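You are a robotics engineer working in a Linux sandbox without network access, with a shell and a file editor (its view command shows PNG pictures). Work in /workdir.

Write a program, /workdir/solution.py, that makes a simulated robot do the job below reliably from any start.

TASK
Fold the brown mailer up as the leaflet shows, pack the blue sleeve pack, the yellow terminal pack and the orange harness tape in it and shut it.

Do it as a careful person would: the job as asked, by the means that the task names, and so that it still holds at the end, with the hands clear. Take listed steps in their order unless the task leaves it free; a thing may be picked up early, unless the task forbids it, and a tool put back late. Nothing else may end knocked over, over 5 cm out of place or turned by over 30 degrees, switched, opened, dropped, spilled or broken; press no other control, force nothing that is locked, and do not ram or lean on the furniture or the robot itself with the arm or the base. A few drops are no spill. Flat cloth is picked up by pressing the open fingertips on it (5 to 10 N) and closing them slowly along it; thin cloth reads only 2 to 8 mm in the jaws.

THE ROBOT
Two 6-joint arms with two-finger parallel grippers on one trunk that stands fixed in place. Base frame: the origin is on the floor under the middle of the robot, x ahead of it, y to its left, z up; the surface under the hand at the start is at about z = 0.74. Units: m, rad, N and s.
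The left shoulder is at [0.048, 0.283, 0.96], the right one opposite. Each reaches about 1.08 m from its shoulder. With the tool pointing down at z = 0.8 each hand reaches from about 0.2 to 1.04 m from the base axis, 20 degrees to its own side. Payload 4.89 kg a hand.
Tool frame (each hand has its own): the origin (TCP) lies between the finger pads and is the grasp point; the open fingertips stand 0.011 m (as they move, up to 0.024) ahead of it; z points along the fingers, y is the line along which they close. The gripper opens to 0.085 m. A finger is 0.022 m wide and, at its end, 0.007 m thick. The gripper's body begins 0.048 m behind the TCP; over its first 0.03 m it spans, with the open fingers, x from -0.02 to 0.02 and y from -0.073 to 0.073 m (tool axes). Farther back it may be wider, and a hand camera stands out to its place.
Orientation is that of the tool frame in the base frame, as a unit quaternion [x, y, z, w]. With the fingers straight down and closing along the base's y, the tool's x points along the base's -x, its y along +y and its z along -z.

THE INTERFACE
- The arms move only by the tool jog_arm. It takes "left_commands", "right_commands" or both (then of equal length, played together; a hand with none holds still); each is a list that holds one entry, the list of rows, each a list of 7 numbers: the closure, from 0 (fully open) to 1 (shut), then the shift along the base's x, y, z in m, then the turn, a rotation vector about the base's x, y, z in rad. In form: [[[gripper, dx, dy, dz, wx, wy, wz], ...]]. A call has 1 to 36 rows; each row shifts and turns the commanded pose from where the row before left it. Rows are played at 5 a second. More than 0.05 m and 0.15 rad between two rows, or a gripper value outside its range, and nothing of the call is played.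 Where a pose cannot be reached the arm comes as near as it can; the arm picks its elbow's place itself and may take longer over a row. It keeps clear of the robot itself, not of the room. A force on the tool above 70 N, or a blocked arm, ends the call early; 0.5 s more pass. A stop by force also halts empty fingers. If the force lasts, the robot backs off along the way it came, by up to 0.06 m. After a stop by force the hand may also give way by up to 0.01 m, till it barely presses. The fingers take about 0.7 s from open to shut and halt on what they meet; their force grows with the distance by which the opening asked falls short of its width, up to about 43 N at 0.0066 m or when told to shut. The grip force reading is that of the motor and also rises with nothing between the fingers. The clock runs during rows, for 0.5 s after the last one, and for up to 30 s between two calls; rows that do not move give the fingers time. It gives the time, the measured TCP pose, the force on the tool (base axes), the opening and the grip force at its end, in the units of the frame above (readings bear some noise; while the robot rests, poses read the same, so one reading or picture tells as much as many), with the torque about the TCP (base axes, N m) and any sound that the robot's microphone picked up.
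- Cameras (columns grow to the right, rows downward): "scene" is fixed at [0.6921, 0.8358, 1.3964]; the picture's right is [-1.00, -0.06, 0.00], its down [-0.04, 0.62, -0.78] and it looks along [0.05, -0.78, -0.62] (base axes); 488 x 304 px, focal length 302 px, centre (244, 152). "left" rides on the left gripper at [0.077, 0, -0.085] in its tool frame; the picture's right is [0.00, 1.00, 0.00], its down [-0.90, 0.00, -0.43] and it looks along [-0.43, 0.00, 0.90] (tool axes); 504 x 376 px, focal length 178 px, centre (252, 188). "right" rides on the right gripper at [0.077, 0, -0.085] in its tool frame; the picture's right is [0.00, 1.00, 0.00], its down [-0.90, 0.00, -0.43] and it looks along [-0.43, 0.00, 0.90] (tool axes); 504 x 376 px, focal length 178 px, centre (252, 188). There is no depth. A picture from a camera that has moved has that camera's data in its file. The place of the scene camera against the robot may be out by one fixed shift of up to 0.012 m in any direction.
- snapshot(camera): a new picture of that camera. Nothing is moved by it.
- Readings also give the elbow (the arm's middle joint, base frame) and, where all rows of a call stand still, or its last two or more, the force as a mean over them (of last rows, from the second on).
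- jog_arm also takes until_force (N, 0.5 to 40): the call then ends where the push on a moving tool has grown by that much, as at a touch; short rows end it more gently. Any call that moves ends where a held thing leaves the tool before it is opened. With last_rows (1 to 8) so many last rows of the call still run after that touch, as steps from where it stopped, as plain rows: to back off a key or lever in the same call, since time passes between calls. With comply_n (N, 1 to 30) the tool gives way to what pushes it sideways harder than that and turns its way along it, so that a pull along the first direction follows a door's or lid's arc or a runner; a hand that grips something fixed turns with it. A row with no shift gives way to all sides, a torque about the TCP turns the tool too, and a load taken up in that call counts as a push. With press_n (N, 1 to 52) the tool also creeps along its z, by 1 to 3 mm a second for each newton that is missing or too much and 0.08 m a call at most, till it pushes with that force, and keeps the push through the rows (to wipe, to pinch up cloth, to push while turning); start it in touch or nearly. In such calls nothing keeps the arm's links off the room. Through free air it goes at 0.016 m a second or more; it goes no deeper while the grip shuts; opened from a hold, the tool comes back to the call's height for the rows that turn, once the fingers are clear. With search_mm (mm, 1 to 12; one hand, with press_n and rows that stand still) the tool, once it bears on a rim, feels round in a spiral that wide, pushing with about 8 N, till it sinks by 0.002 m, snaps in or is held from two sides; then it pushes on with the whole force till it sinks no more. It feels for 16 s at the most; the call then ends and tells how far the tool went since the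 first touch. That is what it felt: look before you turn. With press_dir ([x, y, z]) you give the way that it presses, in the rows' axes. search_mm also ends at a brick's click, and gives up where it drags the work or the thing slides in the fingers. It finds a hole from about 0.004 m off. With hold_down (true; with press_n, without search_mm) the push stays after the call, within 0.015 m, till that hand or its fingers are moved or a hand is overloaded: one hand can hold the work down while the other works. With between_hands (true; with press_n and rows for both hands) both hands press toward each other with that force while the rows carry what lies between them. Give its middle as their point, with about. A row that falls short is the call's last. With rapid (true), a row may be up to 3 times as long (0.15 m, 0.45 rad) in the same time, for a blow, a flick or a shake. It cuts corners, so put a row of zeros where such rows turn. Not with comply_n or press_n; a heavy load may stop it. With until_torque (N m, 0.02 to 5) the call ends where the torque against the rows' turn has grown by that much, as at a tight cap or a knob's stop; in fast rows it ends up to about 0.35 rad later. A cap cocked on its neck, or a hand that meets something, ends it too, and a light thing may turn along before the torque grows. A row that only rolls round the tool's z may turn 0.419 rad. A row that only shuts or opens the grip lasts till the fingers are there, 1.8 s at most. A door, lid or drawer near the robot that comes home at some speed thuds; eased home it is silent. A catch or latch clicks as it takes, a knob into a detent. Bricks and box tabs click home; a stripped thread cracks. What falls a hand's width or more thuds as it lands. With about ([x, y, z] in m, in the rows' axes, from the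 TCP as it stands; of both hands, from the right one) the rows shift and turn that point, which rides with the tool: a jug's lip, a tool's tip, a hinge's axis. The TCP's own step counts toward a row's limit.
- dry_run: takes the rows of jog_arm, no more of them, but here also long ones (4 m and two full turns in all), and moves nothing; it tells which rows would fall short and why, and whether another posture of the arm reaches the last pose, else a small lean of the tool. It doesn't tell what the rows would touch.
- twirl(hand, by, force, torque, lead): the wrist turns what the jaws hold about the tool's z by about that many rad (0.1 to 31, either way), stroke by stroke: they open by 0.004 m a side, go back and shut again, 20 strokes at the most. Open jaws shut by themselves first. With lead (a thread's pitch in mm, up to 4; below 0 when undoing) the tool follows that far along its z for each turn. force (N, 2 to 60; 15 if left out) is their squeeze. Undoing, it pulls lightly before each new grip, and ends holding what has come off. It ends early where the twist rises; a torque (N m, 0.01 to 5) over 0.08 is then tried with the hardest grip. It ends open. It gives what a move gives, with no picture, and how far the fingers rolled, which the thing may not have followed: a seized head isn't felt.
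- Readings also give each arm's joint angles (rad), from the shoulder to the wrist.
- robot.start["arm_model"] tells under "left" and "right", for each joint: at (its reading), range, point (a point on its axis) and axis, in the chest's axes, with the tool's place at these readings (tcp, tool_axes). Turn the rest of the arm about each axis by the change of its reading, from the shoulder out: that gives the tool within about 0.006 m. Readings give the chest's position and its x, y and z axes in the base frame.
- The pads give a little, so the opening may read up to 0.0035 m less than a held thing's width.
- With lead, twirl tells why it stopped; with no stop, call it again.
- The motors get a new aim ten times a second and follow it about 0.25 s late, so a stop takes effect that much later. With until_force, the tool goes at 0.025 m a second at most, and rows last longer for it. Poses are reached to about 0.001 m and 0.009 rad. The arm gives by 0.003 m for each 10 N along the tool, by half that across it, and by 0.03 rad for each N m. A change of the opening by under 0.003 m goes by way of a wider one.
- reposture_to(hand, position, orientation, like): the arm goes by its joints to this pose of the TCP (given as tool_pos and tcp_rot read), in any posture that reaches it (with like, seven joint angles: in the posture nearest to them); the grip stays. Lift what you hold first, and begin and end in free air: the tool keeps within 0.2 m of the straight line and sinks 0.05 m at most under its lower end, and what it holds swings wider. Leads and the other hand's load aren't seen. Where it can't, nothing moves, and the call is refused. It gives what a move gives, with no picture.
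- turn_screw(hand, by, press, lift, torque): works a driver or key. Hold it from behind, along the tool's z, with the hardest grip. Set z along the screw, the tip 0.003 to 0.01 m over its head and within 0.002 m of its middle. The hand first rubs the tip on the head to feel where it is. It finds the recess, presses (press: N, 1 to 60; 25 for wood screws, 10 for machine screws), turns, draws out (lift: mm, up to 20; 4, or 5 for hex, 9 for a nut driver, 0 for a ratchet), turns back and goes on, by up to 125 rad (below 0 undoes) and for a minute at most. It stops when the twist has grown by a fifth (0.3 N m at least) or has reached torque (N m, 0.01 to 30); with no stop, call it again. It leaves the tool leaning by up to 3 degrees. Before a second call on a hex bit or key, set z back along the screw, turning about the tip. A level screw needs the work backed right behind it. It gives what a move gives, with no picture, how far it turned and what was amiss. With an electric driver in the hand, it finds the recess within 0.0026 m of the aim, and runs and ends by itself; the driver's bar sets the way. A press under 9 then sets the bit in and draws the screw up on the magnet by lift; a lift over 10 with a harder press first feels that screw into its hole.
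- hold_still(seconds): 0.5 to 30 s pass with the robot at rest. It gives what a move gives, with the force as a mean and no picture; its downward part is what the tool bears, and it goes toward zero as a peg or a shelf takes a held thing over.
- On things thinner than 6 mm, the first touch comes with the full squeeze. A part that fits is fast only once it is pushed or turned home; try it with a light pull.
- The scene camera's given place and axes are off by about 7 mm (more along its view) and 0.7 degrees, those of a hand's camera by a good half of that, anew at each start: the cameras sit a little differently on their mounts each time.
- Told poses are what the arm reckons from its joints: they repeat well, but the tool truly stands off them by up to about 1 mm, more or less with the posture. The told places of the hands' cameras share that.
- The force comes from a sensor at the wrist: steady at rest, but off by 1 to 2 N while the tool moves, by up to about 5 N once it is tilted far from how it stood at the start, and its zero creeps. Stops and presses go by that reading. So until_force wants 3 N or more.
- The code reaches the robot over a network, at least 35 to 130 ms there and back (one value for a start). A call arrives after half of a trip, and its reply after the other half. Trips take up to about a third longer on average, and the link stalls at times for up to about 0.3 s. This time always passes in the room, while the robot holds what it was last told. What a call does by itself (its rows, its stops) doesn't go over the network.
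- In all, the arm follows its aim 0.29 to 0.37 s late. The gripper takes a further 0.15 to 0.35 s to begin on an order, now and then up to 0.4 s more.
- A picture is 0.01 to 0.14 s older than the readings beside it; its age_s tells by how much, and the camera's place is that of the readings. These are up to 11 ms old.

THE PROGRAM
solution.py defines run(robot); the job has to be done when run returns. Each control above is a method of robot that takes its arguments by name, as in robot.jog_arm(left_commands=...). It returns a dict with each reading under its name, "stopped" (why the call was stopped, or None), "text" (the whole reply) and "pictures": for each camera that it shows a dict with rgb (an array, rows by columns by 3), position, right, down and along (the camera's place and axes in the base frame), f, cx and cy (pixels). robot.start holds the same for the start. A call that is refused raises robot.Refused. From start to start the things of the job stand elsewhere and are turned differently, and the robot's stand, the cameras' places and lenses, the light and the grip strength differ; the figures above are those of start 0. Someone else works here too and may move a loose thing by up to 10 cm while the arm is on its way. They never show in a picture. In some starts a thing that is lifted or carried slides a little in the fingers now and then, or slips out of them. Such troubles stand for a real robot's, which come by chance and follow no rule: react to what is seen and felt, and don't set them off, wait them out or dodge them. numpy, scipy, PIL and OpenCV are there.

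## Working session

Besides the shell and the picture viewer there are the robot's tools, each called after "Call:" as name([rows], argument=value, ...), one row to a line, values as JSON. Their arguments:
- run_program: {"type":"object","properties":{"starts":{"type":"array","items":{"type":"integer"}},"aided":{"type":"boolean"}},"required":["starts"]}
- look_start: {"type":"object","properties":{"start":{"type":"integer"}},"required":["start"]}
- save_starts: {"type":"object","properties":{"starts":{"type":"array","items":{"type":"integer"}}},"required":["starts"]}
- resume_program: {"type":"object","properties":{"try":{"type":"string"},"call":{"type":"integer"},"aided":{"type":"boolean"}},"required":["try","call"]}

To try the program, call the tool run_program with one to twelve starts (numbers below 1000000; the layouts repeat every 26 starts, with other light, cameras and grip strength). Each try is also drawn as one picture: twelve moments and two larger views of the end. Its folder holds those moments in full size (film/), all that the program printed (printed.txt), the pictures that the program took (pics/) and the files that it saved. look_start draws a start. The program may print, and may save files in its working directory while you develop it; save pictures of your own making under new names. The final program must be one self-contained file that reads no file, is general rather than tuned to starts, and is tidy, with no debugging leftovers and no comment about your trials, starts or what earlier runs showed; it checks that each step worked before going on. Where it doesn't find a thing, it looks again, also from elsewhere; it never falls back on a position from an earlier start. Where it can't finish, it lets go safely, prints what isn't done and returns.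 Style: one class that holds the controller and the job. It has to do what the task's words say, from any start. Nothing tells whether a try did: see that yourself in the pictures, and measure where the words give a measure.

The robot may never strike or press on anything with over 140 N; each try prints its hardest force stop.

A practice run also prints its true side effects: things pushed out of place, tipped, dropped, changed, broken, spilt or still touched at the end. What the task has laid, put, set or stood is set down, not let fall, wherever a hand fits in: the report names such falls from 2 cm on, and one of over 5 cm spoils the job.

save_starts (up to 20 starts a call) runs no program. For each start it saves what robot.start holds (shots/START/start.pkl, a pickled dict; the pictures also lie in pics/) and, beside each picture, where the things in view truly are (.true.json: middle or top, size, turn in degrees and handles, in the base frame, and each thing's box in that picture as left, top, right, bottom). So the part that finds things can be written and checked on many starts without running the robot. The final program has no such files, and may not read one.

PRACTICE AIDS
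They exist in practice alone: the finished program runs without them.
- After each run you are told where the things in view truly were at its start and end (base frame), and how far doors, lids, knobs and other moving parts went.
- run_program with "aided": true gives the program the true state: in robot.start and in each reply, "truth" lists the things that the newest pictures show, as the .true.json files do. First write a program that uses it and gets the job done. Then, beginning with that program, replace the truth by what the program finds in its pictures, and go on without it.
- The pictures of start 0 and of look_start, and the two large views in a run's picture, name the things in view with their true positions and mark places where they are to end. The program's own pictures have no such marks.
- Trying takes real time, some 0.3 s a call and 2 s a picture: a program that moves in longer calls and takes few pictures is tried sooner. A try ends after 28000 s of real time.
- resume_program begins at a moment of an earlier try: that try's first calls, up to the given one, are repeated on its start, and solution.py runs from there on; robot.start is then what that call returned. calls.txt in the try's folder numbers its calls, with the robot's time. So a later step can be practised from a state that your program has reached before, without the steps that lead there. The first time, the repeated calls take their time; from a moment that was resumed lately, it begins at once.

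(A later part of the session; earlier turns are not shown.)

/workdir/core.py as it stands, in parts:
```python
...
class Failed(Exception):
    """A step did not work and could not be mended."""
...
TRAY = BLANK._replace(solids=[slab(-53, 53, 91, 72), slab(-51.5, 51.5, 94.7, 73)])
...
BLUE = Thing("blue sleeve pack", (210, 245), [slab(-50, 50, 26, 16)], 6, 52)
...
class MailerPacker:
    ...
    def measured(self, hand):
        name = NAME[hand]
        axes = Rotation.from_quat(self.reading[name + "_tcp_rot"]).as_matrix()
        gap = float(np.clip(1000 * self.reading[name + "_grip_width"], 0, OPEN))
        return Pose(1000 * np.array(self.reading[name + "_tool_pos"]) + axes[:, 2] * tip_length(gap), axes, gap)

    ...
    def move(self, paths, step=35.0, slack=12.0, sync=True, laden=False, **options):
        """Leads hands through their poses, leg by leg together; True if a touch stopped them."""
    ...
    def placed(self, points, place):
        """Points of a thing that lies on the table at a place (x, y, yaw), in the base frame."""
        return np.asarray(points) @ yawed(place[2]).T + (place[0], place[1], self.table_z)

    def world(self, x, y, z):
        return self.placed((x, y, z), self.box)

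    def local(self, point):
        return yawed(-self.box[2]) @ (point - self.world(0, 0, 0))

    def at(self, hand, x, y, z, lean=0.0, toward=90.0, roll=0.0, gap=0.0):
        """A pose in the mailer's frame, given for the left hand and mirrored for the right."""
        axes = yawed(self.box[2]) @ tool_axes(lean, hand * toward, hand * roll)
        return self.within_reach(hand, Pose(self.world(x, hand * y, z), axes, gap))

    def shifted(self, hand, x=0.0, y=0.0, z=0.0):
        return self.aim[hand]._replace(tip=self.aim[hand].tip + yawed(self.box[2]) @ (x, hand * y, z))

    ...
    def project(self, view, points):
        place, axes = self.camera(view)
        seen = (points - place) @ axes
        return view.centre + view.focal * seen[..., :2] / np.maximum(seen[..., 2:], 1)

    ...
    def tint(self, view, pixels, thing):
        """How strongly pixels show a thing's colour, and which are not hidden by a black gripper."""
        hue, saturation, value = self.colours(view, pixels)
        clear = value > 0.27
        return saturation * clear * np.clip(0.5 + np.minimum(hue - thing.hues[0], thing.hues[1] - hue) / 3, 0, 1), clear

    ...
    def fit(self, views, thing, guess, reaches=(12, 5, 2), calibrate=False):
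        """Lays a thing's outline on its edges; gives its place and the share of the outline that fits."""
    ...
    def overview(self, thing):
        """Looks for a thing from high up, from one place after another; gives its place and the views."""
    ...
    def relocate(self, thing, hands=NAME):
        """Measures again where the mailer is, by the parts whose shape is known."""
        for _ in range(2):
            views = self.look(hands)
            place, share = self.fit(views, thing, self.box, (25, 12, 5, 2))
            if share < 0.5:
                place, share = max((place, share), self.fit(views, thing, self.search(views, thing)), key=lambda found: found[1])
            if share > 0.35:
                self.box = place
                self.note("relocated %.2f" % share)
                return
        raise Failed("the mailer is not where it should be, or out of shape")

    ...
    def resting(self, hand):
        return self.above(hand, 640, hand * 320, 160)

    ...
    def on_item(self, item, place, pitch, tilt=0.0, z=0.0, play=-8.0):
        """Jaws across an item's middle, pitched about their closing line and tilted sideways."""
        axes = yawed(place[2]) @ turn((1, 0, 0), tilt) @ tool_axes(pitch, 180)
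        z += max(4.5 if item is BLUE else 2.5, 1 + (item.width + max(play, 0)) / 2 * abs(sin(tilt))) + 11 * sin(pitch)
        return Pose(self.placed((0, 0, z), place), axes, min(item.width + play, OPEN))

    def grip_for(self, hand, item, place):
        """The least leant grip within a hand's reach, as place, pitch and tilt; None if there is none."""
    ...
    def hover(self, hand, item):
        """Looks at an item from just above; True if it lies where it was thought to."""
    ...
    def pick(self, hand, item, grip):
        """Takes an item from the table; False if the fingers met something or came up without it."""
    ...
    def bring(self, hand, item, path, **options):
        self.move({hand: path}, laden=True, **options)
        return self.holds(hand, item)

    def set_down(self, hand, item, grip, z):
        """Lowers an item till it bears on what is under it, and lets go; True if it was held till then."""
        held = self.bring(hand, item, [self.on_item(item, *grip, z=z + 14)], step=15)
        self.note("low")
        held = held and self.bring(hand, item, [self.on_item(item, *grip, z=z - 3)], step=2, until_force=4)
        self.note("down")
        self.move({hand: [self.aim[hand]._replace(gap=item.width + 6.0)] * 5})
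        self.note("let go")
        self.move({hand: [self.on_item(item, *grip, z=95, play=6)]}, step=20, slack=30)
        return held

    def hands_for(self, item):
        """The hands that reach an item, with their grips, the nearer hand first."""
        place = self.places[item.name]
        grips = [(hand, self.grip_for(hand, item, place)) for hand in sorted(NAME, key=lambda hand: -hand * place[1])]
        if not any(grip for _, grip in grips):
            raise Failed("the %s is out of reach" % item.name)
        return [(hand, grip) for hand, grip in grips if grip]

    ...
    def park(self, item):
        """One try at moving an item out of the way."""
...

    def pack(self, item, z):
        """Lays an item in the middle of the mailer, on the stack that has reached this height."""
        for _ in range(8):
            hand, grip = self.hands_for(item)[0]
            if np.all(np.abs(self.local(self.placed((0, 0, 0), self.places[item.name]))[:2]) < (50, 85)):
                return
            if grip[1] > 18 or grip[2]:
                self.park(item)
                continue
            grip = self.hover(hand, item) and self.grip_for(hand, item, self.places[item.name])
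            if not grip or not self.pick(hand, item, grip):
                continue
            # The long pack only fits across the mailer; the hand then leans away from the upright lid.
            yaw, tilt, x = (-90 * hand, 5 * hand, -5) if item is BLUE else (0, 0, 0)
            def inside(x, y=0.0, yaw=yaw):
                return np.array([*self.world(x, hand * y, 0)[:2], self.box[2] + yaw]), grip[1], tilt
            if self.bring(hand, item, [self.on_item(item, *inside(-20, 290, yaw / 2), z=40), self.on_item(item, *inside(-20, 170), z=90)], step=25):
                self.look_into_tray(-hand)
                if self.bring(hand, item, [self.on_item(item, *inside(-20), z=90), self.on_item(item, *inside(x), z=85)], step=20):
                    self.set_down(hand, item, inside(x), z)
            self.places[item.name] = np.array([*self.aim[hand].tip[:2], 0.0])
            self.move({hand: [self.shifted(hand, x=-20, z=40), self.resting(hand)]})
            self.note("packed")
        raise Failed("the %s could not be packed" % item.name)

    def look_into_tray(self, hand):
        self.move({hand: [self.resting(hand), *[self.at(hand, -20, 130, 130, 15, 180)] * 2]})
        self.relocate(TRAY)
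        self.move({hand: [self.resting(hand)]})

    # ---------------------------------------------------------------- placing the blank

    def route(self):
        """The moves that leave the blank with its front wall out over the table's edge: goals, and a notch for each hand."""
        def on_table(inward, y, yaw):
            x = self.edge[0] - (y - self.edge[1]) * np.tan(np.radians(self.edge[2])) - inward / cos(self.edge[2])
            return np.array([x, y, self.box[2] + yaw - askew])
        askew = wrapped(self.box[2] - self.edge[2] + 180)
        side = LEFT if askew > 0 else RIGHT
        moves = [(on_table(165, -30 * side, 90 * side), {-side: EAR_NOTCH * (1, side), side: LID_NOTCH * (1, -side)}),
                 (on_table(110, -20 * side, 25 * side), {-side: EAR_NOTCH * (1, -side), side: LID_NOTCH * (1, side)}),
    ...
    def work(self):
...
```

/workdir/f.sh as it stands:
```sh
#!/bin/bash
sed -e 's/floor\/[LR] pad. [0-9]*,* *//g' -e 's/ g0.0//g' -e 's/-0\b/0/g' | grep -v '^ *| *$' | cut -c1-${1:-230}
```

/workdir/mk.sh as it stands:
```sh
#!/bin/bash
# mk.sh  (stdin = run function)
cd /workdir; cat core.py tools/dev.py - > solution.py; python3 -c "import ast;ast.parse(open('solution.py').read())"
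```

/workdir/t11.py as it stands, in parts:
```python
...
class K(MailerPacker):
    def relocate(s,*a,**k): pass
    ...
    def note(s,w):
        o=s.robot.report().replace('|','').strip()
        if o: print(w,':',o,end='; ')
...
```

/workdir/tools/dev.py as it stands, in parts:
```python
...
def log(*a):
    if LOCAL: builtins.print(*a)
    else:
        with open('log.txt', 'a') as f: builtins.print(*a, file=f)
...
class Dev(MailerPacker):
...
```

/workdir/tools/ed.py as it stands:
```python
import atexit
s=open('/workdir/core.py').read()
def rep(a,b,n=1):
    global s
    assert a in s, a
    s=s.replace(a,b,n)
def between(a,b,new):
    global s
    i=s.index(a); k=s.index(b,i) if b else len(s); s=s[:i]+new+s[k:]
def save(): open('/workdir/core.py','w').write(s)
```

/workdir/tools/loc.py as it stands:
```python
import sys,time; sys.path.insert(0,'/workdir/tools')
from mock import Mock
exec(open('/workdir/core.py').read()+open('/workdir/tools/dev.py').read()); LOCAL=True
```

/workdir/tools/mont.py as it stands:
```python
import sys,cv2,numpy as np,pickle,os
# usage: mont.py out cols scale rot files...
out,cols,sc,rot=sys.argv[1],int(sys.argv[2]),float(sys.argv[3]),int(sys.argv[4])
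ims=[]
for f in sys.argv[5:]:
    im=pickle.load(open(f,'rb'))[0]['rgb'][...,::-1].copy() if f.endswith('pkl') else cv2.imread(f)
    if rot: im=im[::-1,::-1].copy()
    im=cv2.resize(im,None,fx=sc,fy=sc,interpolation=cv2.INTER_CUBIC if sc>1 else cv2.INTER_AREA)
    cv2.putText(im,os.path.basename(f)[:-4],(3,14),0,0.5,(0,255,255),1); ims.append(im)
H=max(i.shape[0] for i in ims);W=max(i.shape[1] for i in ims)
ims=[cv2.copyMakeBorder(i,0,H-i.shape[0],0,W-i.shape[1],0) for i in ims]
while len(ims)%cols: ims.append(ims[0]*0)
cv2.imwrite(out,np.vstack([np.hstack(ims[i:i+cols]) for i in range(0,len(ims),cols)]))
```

```bash
cd /workdir; python3 - <<'E'
exec(open('tools/ed.py').read())
rep("[self.aim[hand]._replace(gap=item.width + 6.0)] * 5","[self.measured(hand)._replace(gap=item.width + 6.0)] * 5")
between("    def pack(self","    # ---------------------------------------------------------------- placing the blank",'''    def pack(self, item, z):
        """Lays an item in the middle of the mailer, on the stack that has reached this height."""
        for _ in range(10):
            hand, grip = self.hands_for(item)[0]
            if grip[1] > 18 or grip[2]:
                self.park(item)
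                continue
            grip = self.hover(hand, item) and self.grip_for(hand, item, self.places[item.name])
            if not grip or not self.pick(hand, item, grip):
                continue
            # The long pack only fits across the mailer; the hand then leans away from the upright lid.
            yaw, tilt, x = (-90 * hand, 5 * hand, -6) if item is BLUE else (0, 0, 0)
            def inside(x, y=0.0, yaw=yaw):
                return np.array([*self.world(x, hand * y, 0)[:2], self.box[2] + yaw]), grip[1], tilt
            if self.bring(hand, item, [self.on_item(item, *inside(-20, 290, yaw / 2), z=30)], step=25):
                self.look_into_tray(-hand)
                way_in = [self.on_item(item, *inside(-25, y), z=88) for y in (170, 0)] + [self.on_item(item, *inside(x - 4), z=76)]
                if self.bring(hand, item, way_in, step=20):
                    self.set_down(hand, item, inside(x), z)
            self.move({hand: [self.shifted(hand, z=max(100 - self.local(self.aim[hand].tip)[2], 0))]})
            views = self.look_into_tray(hand)
            if self.in_tray(views, item, z):
                return
            self.places[item.name] = self.overview(item)[0]
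        raise Failed("the %s could not be packed" % item.name)

    def look_into_tray(self, hand):
        self.move({hand: [self.at(hand, -35, 70, 130, roll=-90)] * 2})
        views = self.relocate(TRAY)
        self.move({hand: [self.at(hand, -35, 220, 150, roll=-90), self.resting(hand)]})
        return views

    def in_tray(self, views, item, z):
        grid = self.placed(np.stack(np.meshgrid(np.arange(-48, 49), np.arange(-80, 81), z + 8), -1)[:, :, 0], self.box)
        area = max(np.sum(self.tint(view, self.project(view, grid), item)[0] > 0.25) for view in views)
        place, share = self.fit(views, item._replace(solids=[item.solids[0] + (0, 0, z)]), self.box + (0, 0, 90 * (item is BLUE)))
        self.note("packed %d %s %.2f" % (area, place - self.box, share))
        return area > 300

''')
rep('''                self.note("relocated %.2f" % share)
                return
''','''                self.note("relocated %.2f" % share)
                return views
''')
save()
E
python3 t11.py 670 | cut -c1-900
cat > full.sh <<'F'
./mk.sh <<'E'
def run(robot):
    j=Dev(robot)
    try: j.work()
    except Failed as e: log('FAILED',e); j.note('failed'); j.robot.snapshot(camera='scene')
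E
F
chmod +x full.sh; ./full.sh
```

```text
--- 670
lid lifted : lsv=60; creased : lz=36 gap=14; rest : gap=14; creased : gap=14; rest : gap=14; creased : gap=14; rest : gap=14; rest : lsv=57; rest : lsv=57; rest : lsv=57; back done : lsv=56; back squared : lsv=36; squared : lsv=37; back squared : rsv=36; squared : rsv=38; flap free : rsv=45; flap pressed : rsv=47; flap done : rsv=47; 322.19999999999027
```

Call:
run_program(starts=[30,46,29,27], aided=true)

```text
start 30: the program ran to its end; ended at 148 s after 74 calls; force stops 0; side effects: kit box right side is still touched; picture: runs/030_start30/film.png
truly, at the start (base frame, m): brown mailer middle [0.788, -0.049, 0.741], turned -53.0 degrees; blue sleeve pack middle [0.876, 0.299, 0.748], turned -41.0 degrees; brown mailer inside top [0.791, -0.046, 0.743], turned -53.0 degrees; yellow terminal pack middle [0.927, -0.375, 0.748], turned -172.0 degrees; orange harness tape middle [0.777, -0.291, 0.748], turned 98.0 degrees; brown mailer left inner wall middle [0.665, 0.116, 0.741], turned to -0.0 degrees (shut 90.0, open 0.0); brown mailer left wall top middle [0.688, 0.086, 0.741], turned to -0.0 degrees (shut 90.0, open 0.0); brown mailer left outer wall middle [0.711, 0.055, 0.741], turned to -0.0 degrees (shut 90.0, open 0.0); brown mailer left front ear middle [0.652, -0.009, 0.741], turned to -0.0 degrees (shut 90.0, open 0.0); brown mailer right front ear middle [0.786, -0.19, 0.741], turned to -0.0 degrees (shut 90.0, open 0.0); brown mailer front wall middle [0.718, -0.101, 0.741], turned to 0.0 degrees (shut 90.0, open 0.0); brown mailer left back ear middle [0.789, 0.093, 0.741], turned to 0.0 degrees (shut 90.0, open 0.0)
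truly, at the end (base frame, m): brown mailer middle [0.645, -0.022, 0.742], turned -92.0 degrees; blue sleeve pack middle [0.876, 0.299, 0.748], turned -41.0 degrees; brown mailer inside top [0.649, -0.022, 0.743], turned -92.0 degrees; yellow terminal pack middle [0.927, -0.375, 0.748], turned -172.0 degrees; orange harness tape middle [0.82, -0.351, 0.748], turned 88.0 degrees; brown mailer right wall top middle [0.638, -0.189, 0.741], turned to 1.5 degrees (shut 90.0, open 0.0); brown mailer right inner wall middle [0.636, -0.227, 0.742], turned to -0.0 degrees (shut 90.0, open 0.0); brown mailer right outer wall middle [0.639, -0.151, 0.741], turned to -0.1 degrees (shut 90.0, open 0.0); brown mailer right back ear middle [0.723, -0.138, 0.754], turned to -0.0 degrees (shut 90.0, open 0.0); brown mailer right front ear middle [0.581, -0.131, 0.775], turned to -7.6 degrees (shut 90.0, open 0.0); brown mailer right lid wing middle [0.803, -0.137, 0.786], turned to 0.0 degrees (shut 90.0, open 0.0); brown mailer left inner wall middle [0.654, 0.184, 0.742], turned to -0.0 degrees (shut 90.0, open 0.0); brown mailer front wall middle [0.589, -0.019, 0.776], turned to 81.8 degrees (shut 90.0, open 0.0); brown mailer left front ear middle [0.591, 0.093, 0.775], turned to -7.6 degrees (shut 90.0, open 0.0); brown mailer back wall middle [0.729, -0.025, 0.755], turned to 22.1 degrees (shut 90.0, open 0.0); brown mailer left wall top middle [0.652, 0.146, 0.742], turned to -0.0 degrees (shut 90.0, open 0.0)
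truly, parts that move: brown mailer left inner wall turns from 90 (shut) to 0 (open) degrees: -0 at the start, -0 to -0 on the way, -0 at the end; brown mailer left wall top turns from 90 (shut) to 0 (open) degrees: -0 at the start, -0 to -0 on the way, -0 at the end; brown mailer left outer wall turns from 90 (shut) to 0 (open) degrees: -0 at the start, -0 to 0.2 on the way, 0 at the end; brown mailer left front ear turns from 90 (shut) to 0 (open) degrees: -0 at the start, -19.8 to -0 on the way, -7.6 at the end; brown mailer right front ear turns from 90 (shut) to 0 (open) degrees: -0 at the start, -19.8 to -0 on the way, -7.6 at the end; brown mailer front wall turns from 90 (shut) to 0 (open) degrees: 0 at the start, -1.1 to 143.8 on the way, 81.8 at the end; brown mailer left back ear turns from 90 (shut) to 0 (open) degrees: 0 at the start, 0 to 0.1 on the way, 0.1 at the end; brown mailer right outer wall turns from 90 (shut) to 0 (open) degrees: -0 at the start, -0.1 to 0.1 on the way, -0.1 at the end

start 46: the program ran to its end; ended at 181 s after 84 calls; force stops 0; side effects: kit box right side is still touched; kit box right roll is still touched; picture: runs/030_start46/film.png
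truly, at the start (base frame, m): brown mailer middle [0.817, -0.171, 0.741], turned 124.0 degrees; blue sleeve pack middle [0.832, 0.104, 0.748], turned 170.0 degrees; brown mailer inside top [0.814, -0.173, 0.743], turned 124.0 degrees; yellow terminal pack middle [0.791, -0.446, 0.748], turned 172.0 degrees; orange harness tape middle [0.743, -0.576, 0.748], turned 60.0 degrees; brown mailer tuck flap middle [0.605, -0.311, 0.741], turned to -0.0 degrees (shut 90.0, open 0.0); brown mailer left lid wing middle [0.734, -0.356, 0.741], turned to 0.0 degrees (shut 90.0, open 0.0); brown mailer right inner wall middle [0.703, 0.001, 0.741], turned to 0.0 degrees (shut 90.0, open 0.0); brown mailer lid middle [0.673, -0.266, 0.741], turned to -0.0 degrees (shut 90.0, open 0.0); brown mailer right wall top middle [0.724, -0.031, 0.741], turned to 0.0 degrees (shut 90.0, open 0.0); brown mailer right back ear middle [0.683, -0.124, 0.741], turned to 0.0 degrees (shut 90.0, open 0.0); brown mailer right outer wall middle [0.746, -0.063, 0.741], turned to -0.0 degrees (shut 90.0, open 0.0); brown mailer right lid wing middle [0.614, -0.176, 0.741], turned to -0.0 degrees (shut 90.0, open 0.0); brown mailer left back ear middle [0.808, -0.312, 0.741], turned to 0.0 degrees (shut 90.0, open 0.0); brown mailer back wall middle [0.744, -0.219, 0.741], turned to -0.0 degrees (shut 90.0, open 0.0); brown mailer right front ear middle [0.826, -0.03, 0.741], turned to -0.0 degrees (shut 90.0, open 0.0)
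truly, at the end (base frame, m): brown mailer middle [0.696, -0.02, 0.742], turned -92.0 degrees; brown mailer inside top [0.7, -0.02, 0.743], turned -92.0 degrees; yellow terminal pack middle [0.791, -0.446, 0.748], turned 172.0 degrees; brown mailer right wall top middle [0.692, -0.188, 0.741], turned to 1.3 degrees (shut 90.0, open 0.0); brown mailer right inner wall middle [0.691, -0.226, 0.742], turned to -0.0 degrees (shut 90.0, open 0.0); brown mailer right outer wall middle [0.693, -0.149, 0.741], turned to -0.1 degrees (shut 90.0, open 0.0); brown mailer right back ear middle [0.776, -0.135, 0.755], turned to -0.0 degrees (shut 90.0, open 0.0); brown mailer right front ear middle [0.634, -0.131, 0.775], turned to -8.4 degrees (shut 90.0, open 0.0); brown mailer right lid wing middle [0.856, -0.133, 0.787], turned to 0.3 degrees (shut 90.0, open 0.0); brown mailer back wall middle [0.781, -0.023, 0.755], turned to 22.5 degrees (shut 90.0, open 0.0); brown mailer front wall middle [0.64, -0.019, 0.776], turned to 82.9 degrees (shut 90.0, open 0.0); brown mailer lid middle [0.859, -0.025, 0.788], turned to -0.2 degrees (shut 90.0, open 0.0); brown mailer tuck flap middle [0.935, -0.027, 0.819], turned to 1.1 degrees (shut 90.0, open 0.0); brown mailer left back ear middle [0.782, 0.09, 0.755], turned to -0.0 degrees (shut 90.0, open 0.0); brown mailer left front ear middle [0.64, 0.094, 0.775], turned to -8.4 degrees (shut 90.0, open 0.0); brown mailer left outer wall middle [0.7, 0.109, 0.742], turned to 0.0 degrees (shut 90.0, open 0.0)
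truly, parts that move: brown mailer tuck flap turns from 90 (shut) to 0 (open) degrees: -0 at the start, -0 to 1.1 on the way, 1.1 at the end; brown mailer left lid wing turns from 90 (shut) to 0 (open) degrees: 0 at the start, 0 to 0.2 on the way, 0 at the end; brown mailer right inner wall turns from 90 (shut) to 0 (open) degrees: 0 at the start, 0 to 0 on the way, -0 at the end; brown mailer lid turns from 90 (shut) to 0 (open) degrees: -0 at the start, -0.2 to 5.8 on the way, -0.2 at the end; brown mailer right wall top turns from 90 (shut) to 0 (open) degrees: 0 at the start, 0 to 1.3 on the way, 1.3 at the end; brown mailer right back ear turns from 90 (shut) to 0 (open) degrees: 0 at the start, 0 to 0 on the way, -0 at the end; brown mailer right outer wall turns from 90 (shut) to 0 (open) degrees: -0 at the start, -0.1 to -0 on the way, -0.1 at the end; brown mailer right lid wing turns from 90 (shut) to 0 (open) degrees: -0 at the start, -0 to 0.3 on the way, 0.3 at the end

start 29: the program ran to its end; ended at 165 s after 88 calls; force stops 0; side effects: kit box right side is still touched; picture: runs/030_start29/film.png
truly, at the start (base frame, m): brown mailer middle [0.724, 0.038, 0.741], turned -112.0 degrees; blue sleeve pack middle [0.675, 0.374, 0.748], turned -159.0 degrees; brown mailer inside top [0.727, 0.037, 0.743], turned -112.0 degrees; yellow terminal pack middle [0.652, -0.265, 0.748], turned -108.0 degrees; orange harness tape middle [0.833, -0.218, 0.748], turned -38.0 degrees; brown mailer right inner wall middle [0.645, -0.152, 0.741], turned to -0.0 degrees (shut 90.0, open 0.0); brown mailer left front ear middle [0.687, 0.175, 0.741], turned to -0.0 degrees (shut 90.0, open 0.0); brown mailer right wall top middle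 [0.66, -0.117, 0.741], turned to -0.0 degrees (shut 90.0, open 0.0); brown mailer left inner wall middle [0.802, 0.228, 0.741], turned to -0.0 degrees (shut 90.0, open 0.0); brown mailer left wall top middle [0.787, 0.193, 0.741], turned to -0.0 degrees (shut 90.0, open 0.0); brown mailer left outer wall middle [0.772, 0.157, 0.741], turned to -0.0 degrees (shut 90.0, open 0.0); brown mailer right outer wall middle [0.675, -0.081, 0.741], turned to -0.0 degrees (shut 90.0, open 0.0); brown mailer front wall middle [0.643, 0.071, 0.741], turned to 0.0 degrees (shut 90.0, open 0.0); brown mailer right back ear middle [0.76, -0.099, 0.741], turned to 0.0 degrees (shut 90.0, open 0.0); brown mailer right front ear middle [0.602, -0.034, 0.741], turned to -0.0 degrees (shut 90.0, open 0.0); brown mailer left back ear middle [0.845, 0.11, 0.741], turned to 0.0 degrees (shut 90.0, open 0.0)
truly, at the end (base frame, m): brown mailer middle [0.594, -0.022, 0.741], turned -93.0 degrees; blue sleeve pack middle [0.67, 0.429, 0.748], turned -180.0 degrees; brown mailer inside top [0.598, -0.022, 0.743], turned -93.0 degrees; yellow terminal pack middle [0.79, -0.329, 0.748], turned -180.0 degrees; orange harness tape middle [0.901, -0.269, 0.748], turned -52.0 degrees; brown mailer right wall top middle [0.586, -0.19, 0.741], turned to 1.4 degrees (shut 90.0, open 0.0); brown mailer right outer wall middle [0.588, -0.151, 0.741], turned to -0.1 degrees (shut 90.0, open 0.0); brown mailer right inner wall middle [0.584, -0.227, 0.742], turned to -0.0 degrees (shut 90.0, open 0.0); brown mailer right back ear middle [0.672, -0.139, 0.754], turned to 0.0 degrees (shut 90.0, open 0.0); brown mailer right front ear middle [0.529, -0.131, 0.775], turned to -7.7 degrees (shut 90.0,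 open 0.0); brown mailer right lid wing middle [0.751, -0.138, 0.787], turned to -0.0 degrees (shut 90.0, open 0.0); brown mailer front wall middle [0.537, -0.019, 0.776], turned to 81.4 degrees (shut 90.0, open 0.0); brown mailer back wall middle [0.679, -0.026, 0.755], turned to 22.3 degrees (shut 90.0, open 0.0); brown mailer left inner wall middle [0.604, 0.184, 0.742], turned to -0.0 degrees (shut 90.0, open 0.0); brown mailer left front ear middle [0.54, 0.093, 0.775], turned to -7.7 degrees (shut 90.0, open 0.0); brown mailer left wall top middle [0.602, 0.146, 0.742], turned to -0.0 degrees (shut 90.0, open 0.0)
truly, parts that move: brown mailer right inner wall turns from 90 (shut) to 0 (open) degrees: -0 at the start, -0 to -0 on the way, -0 at the end; brown mailer left front ear turns from 90 (shut) to 0 (open) degrees: -0 at the start, -20.8 to -0 on the way, -7.7 at the end; brown mailer right wall top turns from 90 (shut) to 0 (open) degrees: -0 at the start, -0 to 1.4 on the way, 1.4 at the end; brown mailer left inner wall turns from 90 (shut) to 0 (open) degrees: -0 at the start, -0 to -0 on the way, -0 at the end; brown mailer left wall top turns from 90 (shut) to 0 (open) degrees: -0 at the start, -0 to -0 on the way, -0 at the end; brown mailer left outer wall turns from 90 (shut) to 0 (open) degrees: -0 at the start, -0 to 0.2 on the way, 0 at the end; brown mailer right outer wall turns from 90 (shut) to 0 (open) degrees: -0 at the start, -0.1 to -0 on the way, -0.1 at the end; brown mailer front wall turns from 90 (shut) to 0 (open) degrees: 0 at the start, -1.4 to 144.3 on the way, 81.4 at the end

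start 27: the program ran to its end; ended at 187 s after 76 calls; force stops 0; side effects: kit box right side is still touched; picture: runs/030_start27/film.png
truly, at the start (base frame, m): brown mailer middle [0.764, -0.126, 0.741], turned -106.0 degrees; blue sleeve pack middle [1.012, 0.083, 0.748], turned 118.0 degrees; brown mailer inside top [0.768, -0.127, 0.743], turned -106.0 degrees; yellow terminal pack middle [1.005, -0.354, 0.748], turned 11.0 degrees; orange harness tape middle [0.713, -0.513, 0.748], turned -16.0 degrees; brown mailer left front ear middle [0.714, 0.007, 0.741], turned to -0.0 degrees (shut 90.0, open 0.0); brown mailer front wall middle [0.681, -0.101, 0.741], turned to 0.0 degrees (shut 90.0, open 0.0); brown mailer left outer wall middle [0.8, -0.002, 0.741], turned to -0.0 degrees (shut 90.0, open 0.0); brown mailer left wall top middle [0.811, 0.035, 0.741], turned to -0.0 degrees (shut 90.0, open 0.0); brown mailer left inner wall middle [0.822, 0.072, 0.741], turned to -0.0 degrees (shut 90.0, open 0.0); brown mailer left back ear middle [0.878, -0.042, 0.741], turned to 0.0 degrees (shut 90.0, open 0.0); brown mailer right front ear middle [0.65, -0.21, 0.741], turned to -0.0 degrees (shut 90.0, open 0.0); brown mailer right inner wall middle [0.706, -0.323, 0.741], turned to -0.0 degrees (shut 90.0, open 0.0); brown mailer back wall middle [0.848, -0.15, 0.741], turned to -0.0 degrees (shut 90.0, open 0.0); brown mailer right wall top middle [0.717, -0.287, 0.741], turned to -0.0 degrees (shut 90.0, open 0.0); brown mailer right outer wall middle [0.728, -0.249, 0.741], turned to -0.0 degrees (shut 90.0, open 0.0)
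truly, at the end (base frame, m): brown mailer middle [0.641, -0.021, 0.741], turned -91.0 degrees; blue sleeve pack middle [0.938, 0.289, 0.748], turned 180.0 degrees; brown mailer inside top [0.645, -0.021, 0.743], turned -91.0 degrees; yellow terminal pack middle [1.005, -0.354, 0.748], turned 11.0 degrees; orange harness tape middle [0.713, -0.513, 0.748], turned -16.0 degrees; brown mailer right wall top middle [0.637, -0.189, 0.741], turned to 2.6 degrees (shut 90.0, open 0.0); brown mailer right outer wall middle [0.638, -0.15, 0.741], turned to -0.2 degrees (shut 90.0, open 0.0); brown mailer right inner wall middle [0.636, -0.227, 0.743], turned to 0.0 degrees (shut 90.0, open 0.0); brown mailer right back ear middle [0.706, -0.136, 0.771], turned to -6.3 degrees (shut 90.0, open 0.0); brown mailer right lid wing middle [0.742, -0.132, 0.85], turned to -0.0 degrees (shut 90.0, open 0.0); brown mailer right front ear middle [0.579, -0.132, 0.775], turned to -8.3 degrees (shut 90.0, open 0.0); brown mailer tuck flap middle [0.782, -0.025, 0.923], turned to -0.1 degrees (shut 90.0, open 0.0); brown mailer lid middle [0.745, -0.024, 0.85], turned to -1.9 degrees (shut 90.0, open 0.0); brown mailer back wall middle [0.708, -0.023, 0.774], turned to 64.9 degrees (shut 90.0, open 0.0); brown mailer front wall middle [0.585, -0.02, 0.776], turned to 82.1 degrees (shut 90.0, open 0.0); brown mailer left lid wing middle [0.748, 0.084, 0.85], turned to 0.0 degrees (shut 90.0, open 0.0)
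truly, parts that move: brown mailer left front ear turns from 90 (shut) to 0 (open) degrees: -0 at the start, -20.6 to -0 on the way, -8.3 at the end; brown mailer front wall turns from 90 (shut) to 0 (open) degrees: 0 at the start, -1.3 to 144.2 on the way, 82.1 at the end; brown mailer left outer wall turns from 90 (shut) to 0 (open) degrees: -0 at the start, -0 to 0.2 on the way, 0 at the end; brown mailer left wall top turns from 90 (shut) to 0 (open) degrees: -0 at the start, -0 to -0 on the way, -0 at the end; brown mailer left inner wall turns from 90 (shut) to 0 (open) degrees: -0 at the start, -0 to -0 on the way, -0 at the end; brown mailer left back ear turns from 90 (shut) to 0 (open) degrees: 0 at the start, -20.3 to 0 on the way, -7.2 at the end; brown mailer right front ear turns from 90 (shut) to 0 (open) degrees: -0 at the start, -20.6 to -0 on the way, -8.3 at the end; brown mailer right inner wall turns from 90 (shut) to 0 (open) degrees: -0 at the start, -0 to -0 on the way, 0 at the end
```

```bash
cd /workdir; for d in runs/030*; do echo $d; tail -7 $d/log.txt | ./f.sh 250; done
```

```text
runs/030_start27
[71] back done: L(119,220,110 F-1,0,2) R(14,-152,8 F-5,1,29) bw=84 fw=82 lbe=-7 rbe=-7 rfe=-8 rwt=2 | d -4.2,-1.9,1.6 
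[74] relocated 0.52: L(115,-1006,150 F0,0,2) R(179,-634,8 F-4,2,28) bw=84 fw=82 lfe=-8 rbe=-7 rfe=-8 rwt=2 | d -365.5,705.1,161.7 
   >> 75 left hand out of reach, approached as far as the arm can: row 12 (row 12: joint 3 at its end (1 is at the shoulder); short by 0.011 m and 0.017 rad)
   !! 75 left off [-288.3  598.8  104.5] 110.1 deg [-1.3 0.1  1.1] [  25.   75.    0.    4.   78.   71. -120.]
FAILED an arm was stopped on its way (out of reach)
[75] failed: L(63,-607,150 F-1,0,1) R(179,-634,9 F-5,2,28) bw=65 fw=82 l=-2 rbe=-6 rfe=-8 rwt=3 | d -364.8,705.1,161.8 
       b(-229,-992,8 -17deg t0) y(-107,-357,8 -6deg t0) o(219,-289,8 -33deg t0)
runs/030_start29
[77] creased: L(-9,28,34 F-4,-1,6) R(36,-4,4 F0,-1,26) bw=26 fw=143 lfe=-19 rfe=-19 | d 2.1,-1.8,0.2 
[78] rest: L(-81,29,49 F2,-2,-2) R(36,-4,4 F0,-1,26) bw=26 fw=84 lfe=-8 rfe=-8 | d 2.1,-1.8,0.2 
[79] front done: L(-111,28,80 F2,-1,-2) R(36,-4,4 F0,-2,26) bw=26 fw=84 lfe=-8 rfe=-8 | d 2.1,-1.8,0.2 
[83] hold: L(-52,220,150 F0,0,0) R(15,-153,8 F-6,2,29) bw=22 fw=81 lfe=-8 rfe=-8 | d 2.1,-1.7,0.2 
FAILED the mailer is not where it should be, or out of shape
[87] failed: L(-52,220,150 F0,0,0) R(15,-153,8 F-6,2,29) bw=22 fw=81 lfe=-8 rfe=-8 | d 2.1,-1.7,0.2 
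       b(57,452,8 3deg t0) y(212,-300,8 3deg t0) o(320,-235,8 -49deg t0)
runs/030_start30
[63] creased: L(-8,27,34 F-6,0,8) R(36,-3,4 F-1,-1,24) bw=26 fw=144 lfe=-19 rfe=-19 | d 2.1,0.1,0.3 
[64] rest: L(-80,27,49 F0,0,-1) R(36,-3,4 F-2,-1,25) bw=26 fw=85 lfe=-8 rfe=-8 | d 2.1,0.1,0.3 
[65] front done: L(-110,27,80 F0,0,-1) R(36,-3,4 F-1,-2,25) bw=26 fw=85 lfe=-8 rfe=-8 | d 2.1,0.1,0.3 
[69] hold: L(-51,220,150 F0,0,0) R(15,-154,8 F-8,2,32) bw=22 fw=82 lfe=-8 rfe=-8 | d 2.4,0.5,0.5 
FAILED the mailer is not where it should be, or out of shape
[73] failed: L(-51,220,150 F0,0,0) R(15,-154,8 F-8,2,32) bw=22 fw=82 lfe=-8 rfe=-8 | d 2.3,0.5,0.3 
       b(221,329,8 -39deg t0) y(298,-343,8 10deg t0) o(190,-323,8 -90deg t0)
runs/030_start46
[80] hold: L(-52,220,151 F1,-1,0) R(16,-154,8 F-6,1,30) bw=22 fw=83 lfe=-8 rfe=-8 | d 1.3,1.9,0.7 
[82] relocated 0.43: L(55,-218,151 F1,-1,0) R(-16,155,8 F-6,1,30) bw=22 fw=83 lfe=-8 rfe=-8 | d 0.7,0.7,179.7 
   >> 83 left hand out of reach, approached as far as the arm can: row 14 (row 14: the arm would meet the other arm; short by 0.016 m and 0.07 rad)
   !! 83 left off [131.1  12.3 108.6] 28.2 deg [0.3 0.5 0.3] [  46.   55.    0.   46.   96.  107. -138.]
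FAILED an arm was stopped on its way (out of reach)
[83] failed: L(112,185,126 F0,0,0) R(-16,155,8 F-5,0,30) bw=22 fw=83 rfe=-8 | d 0.7,0.5,179.7 
       b(-215,-355,8 1deg t0) y(-105,423,8 -7deg t0) o(-60,554,8 61deg t0)
```

```bash
cd /workdir; ls runs/030_start27/p*.pkl | tail -8; python3 tools/mont.py v/a.png 3 1 0 $(ls runs/030_start27/p*.pkl | tail -6); grep -E "hover|grip|down|slid|touched|>>|!!|reloc|surv" runs/030_start27/log.txt | ./f.sh 170 | head -24;  grep -E "slid|touched|>>|reloc|surv" runs/030_start46/log.txt | ./f.sh 170 | head -14
```

```text
runs/030_start27/p035_right.pkl
runs/030_start27/p045_left.pkl
runs/030_start27/p046_right.pkl
runs/030_start27/p060_left.pkl
runs/030_start27/p061_right.pkl
runs/030_start27/p073_left.pkl
runs/030_start27/p074_right.pkl
runs/030_start27/p076_scene.pkl
[10] surveyed 0.94 [ 620.  -144.3  180. ]: L(-246,391,161 F0,-1,-1) R(-66,-222,161 F0,-1,0)  | d 0.5,0.5,0.1 
[12] hover blue sleeve pack [1013.7   85.1  -62.3] 0.94: L(184,271,81 g85.0 F0,0,1) R(-66,-222,161 F0,-1,0)  | d 0.4,0.4,0.2 
[15] gripped: L(178,271,13 g51.9 F0,0,1) R(-66,-222,161 F0,-1,0)  | d 0.5,0.5,0.2 
[19] down: L(50,447,10 g51.9 F2,0,2) R(-66,-222,161 F0,0,-1)  | d 0.5,0.4,0.1 
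[28] relocated 0.79: L(131,139,74 F0,0,0) R(131,-144,71 F0,0,0)  | d 0.6,-2.2,0.2 
[30] touched: L(131,141,2 F-2,1,6) R(131,-142,0 F-1,0,6)  | d 0.6,-2.2,0.2 
[31] slid: L(129,122,-1 F3,-3,7) R(128,-123,0 F2,-4,4)  | d 0.4,0.1,0.2 
[46] relocated 0.59: L(-9,198,100 F0,0,1) R(36,-4,5 F-4,-1,25) bw=26 | d 1.3,-3.3,0.1 
   !! 49 left off [-2.1  0.   3.7] 0.2 deg [-9.1  1.5  7.5] [ 25.  44.   0. 114. 199.  92.   1.]
   !! 51 left off [-2.4  0.   3.3] 0.2 deg [-8.   1.6  8.1] [ 25.  44.   0. 114. 200.  92.   1.]
[61] relocated 0.37: L(-54,222,150 F-1,0,1) R(13,-152,8 F-9,1,30) bw=22 fw=82 lfe=-8 rfe=-8 | d 0.1,-1.4,0.0 
   !! 65 left off [1.7 0.2 5.8] 0.6 deg [ 3.9 0.4 12.5] [  17.   50.    0.   70.  104.   64. -100.]
   !! 67 left off [1.3 0.3 4.8] 0.6 deg [ 2.5 0.5 10.1] [  17.   50.    0.   70.  104.   65. -100.]
   !! 69 left off [1.1 0.4 4.7] 0.7 deg [3.9 0.  8.9] [  17.   50.    0.   71.  105.   64. -100.]
[74] relocated 0.52: L(115,-1006,150 F0,0,2) R(179,-634,8 F-4,2,28) bw=84 fw=82 lfe=-8 rbe=-7 rfe=-8 rwt=2 | d -365.5,705.1,161.7 
   >> 75 left hand out of reach, approached as far as the arm can: row 12 (row 12: joint 3 at its end (1 is at the shoulder); short by 0.011 m and 0.017 rad)
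   !! 75 left off [-288.3  598.8  104.5] 110.1 deg [-1.3 0.1  1.1] [  25.   75.    0.    4.   78.   71. -120.]
[10] surveyed 0.93 [ 672.  -192.2  180.5]: L(-125,-506,161 F0,0,0) R(230,25,161 F1,-1,1)  | d 0.2,0.4,0.1 
[28] relocated 0.87: L(-76,-155,69 F0,0,0) R(131,139,71 F0,0,1)  | d 0.5,0.6,0.1 
[30] touched: L(-77,-153,0 F-1,0,5) R(132,141,-1 F-1,-1,5)  | d 0.5,0.6,0.1 
[32] slid: L(-64,-142,0 F2,-4,6) R(126,122,1 F-1,-5,8)  | d 1.7,-1.4,0.7 
[39] relocated 0.66: L(-81,150,70 F0,0,0) R(132,-142,70 F0,-1,1)  | d 0.3,0.9,0.1 
[41] touched: L(-79,153,2 F-1,0,6) R(132,-142,-1 F-1,-1,6)  | d 0.3,0.9,0.1 
[42] slid: L(-64,143,0 F4,0,6) R(127,-123,-1 F-2,-2,4)  | d 0.2,0.4,0.3 
[49] relocated 0.73: L(127,142,69 F0,0,0) R(130,-142,68 F0,-1,1)  | d 0.6,1.4,0.1 
[51] touched: L(130,142,2 F-1,0,6) R(132,-142,-1 F-1,-2,6)  | d 0.6,1.4,0.1 
[52] slid: L(129,121,0 F4,0,6) R(129,-122,-1 F4,-3,6)  | d 1.1,0.1,0.3 
[67] relocated 0.72: L(-6,202,101 F0,0,0) R(33,-3,4 F-1,-4,26) bw=26 | d 0.1,1.3,0.2 
[82] relocated 0.43: L(55,-218,151 F1,-1,0) R(-16,155,8 F-6,1,30) bw=22 fw=83 lfe=-8 rfe=-8 | d 0.7,0.7,179.7 
   >> 83 left hand out of reach, approached as far as the arm can: row 14 (row 14: the arm would meet the other arm; short by 0.016 m and 0.07 rad)
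```

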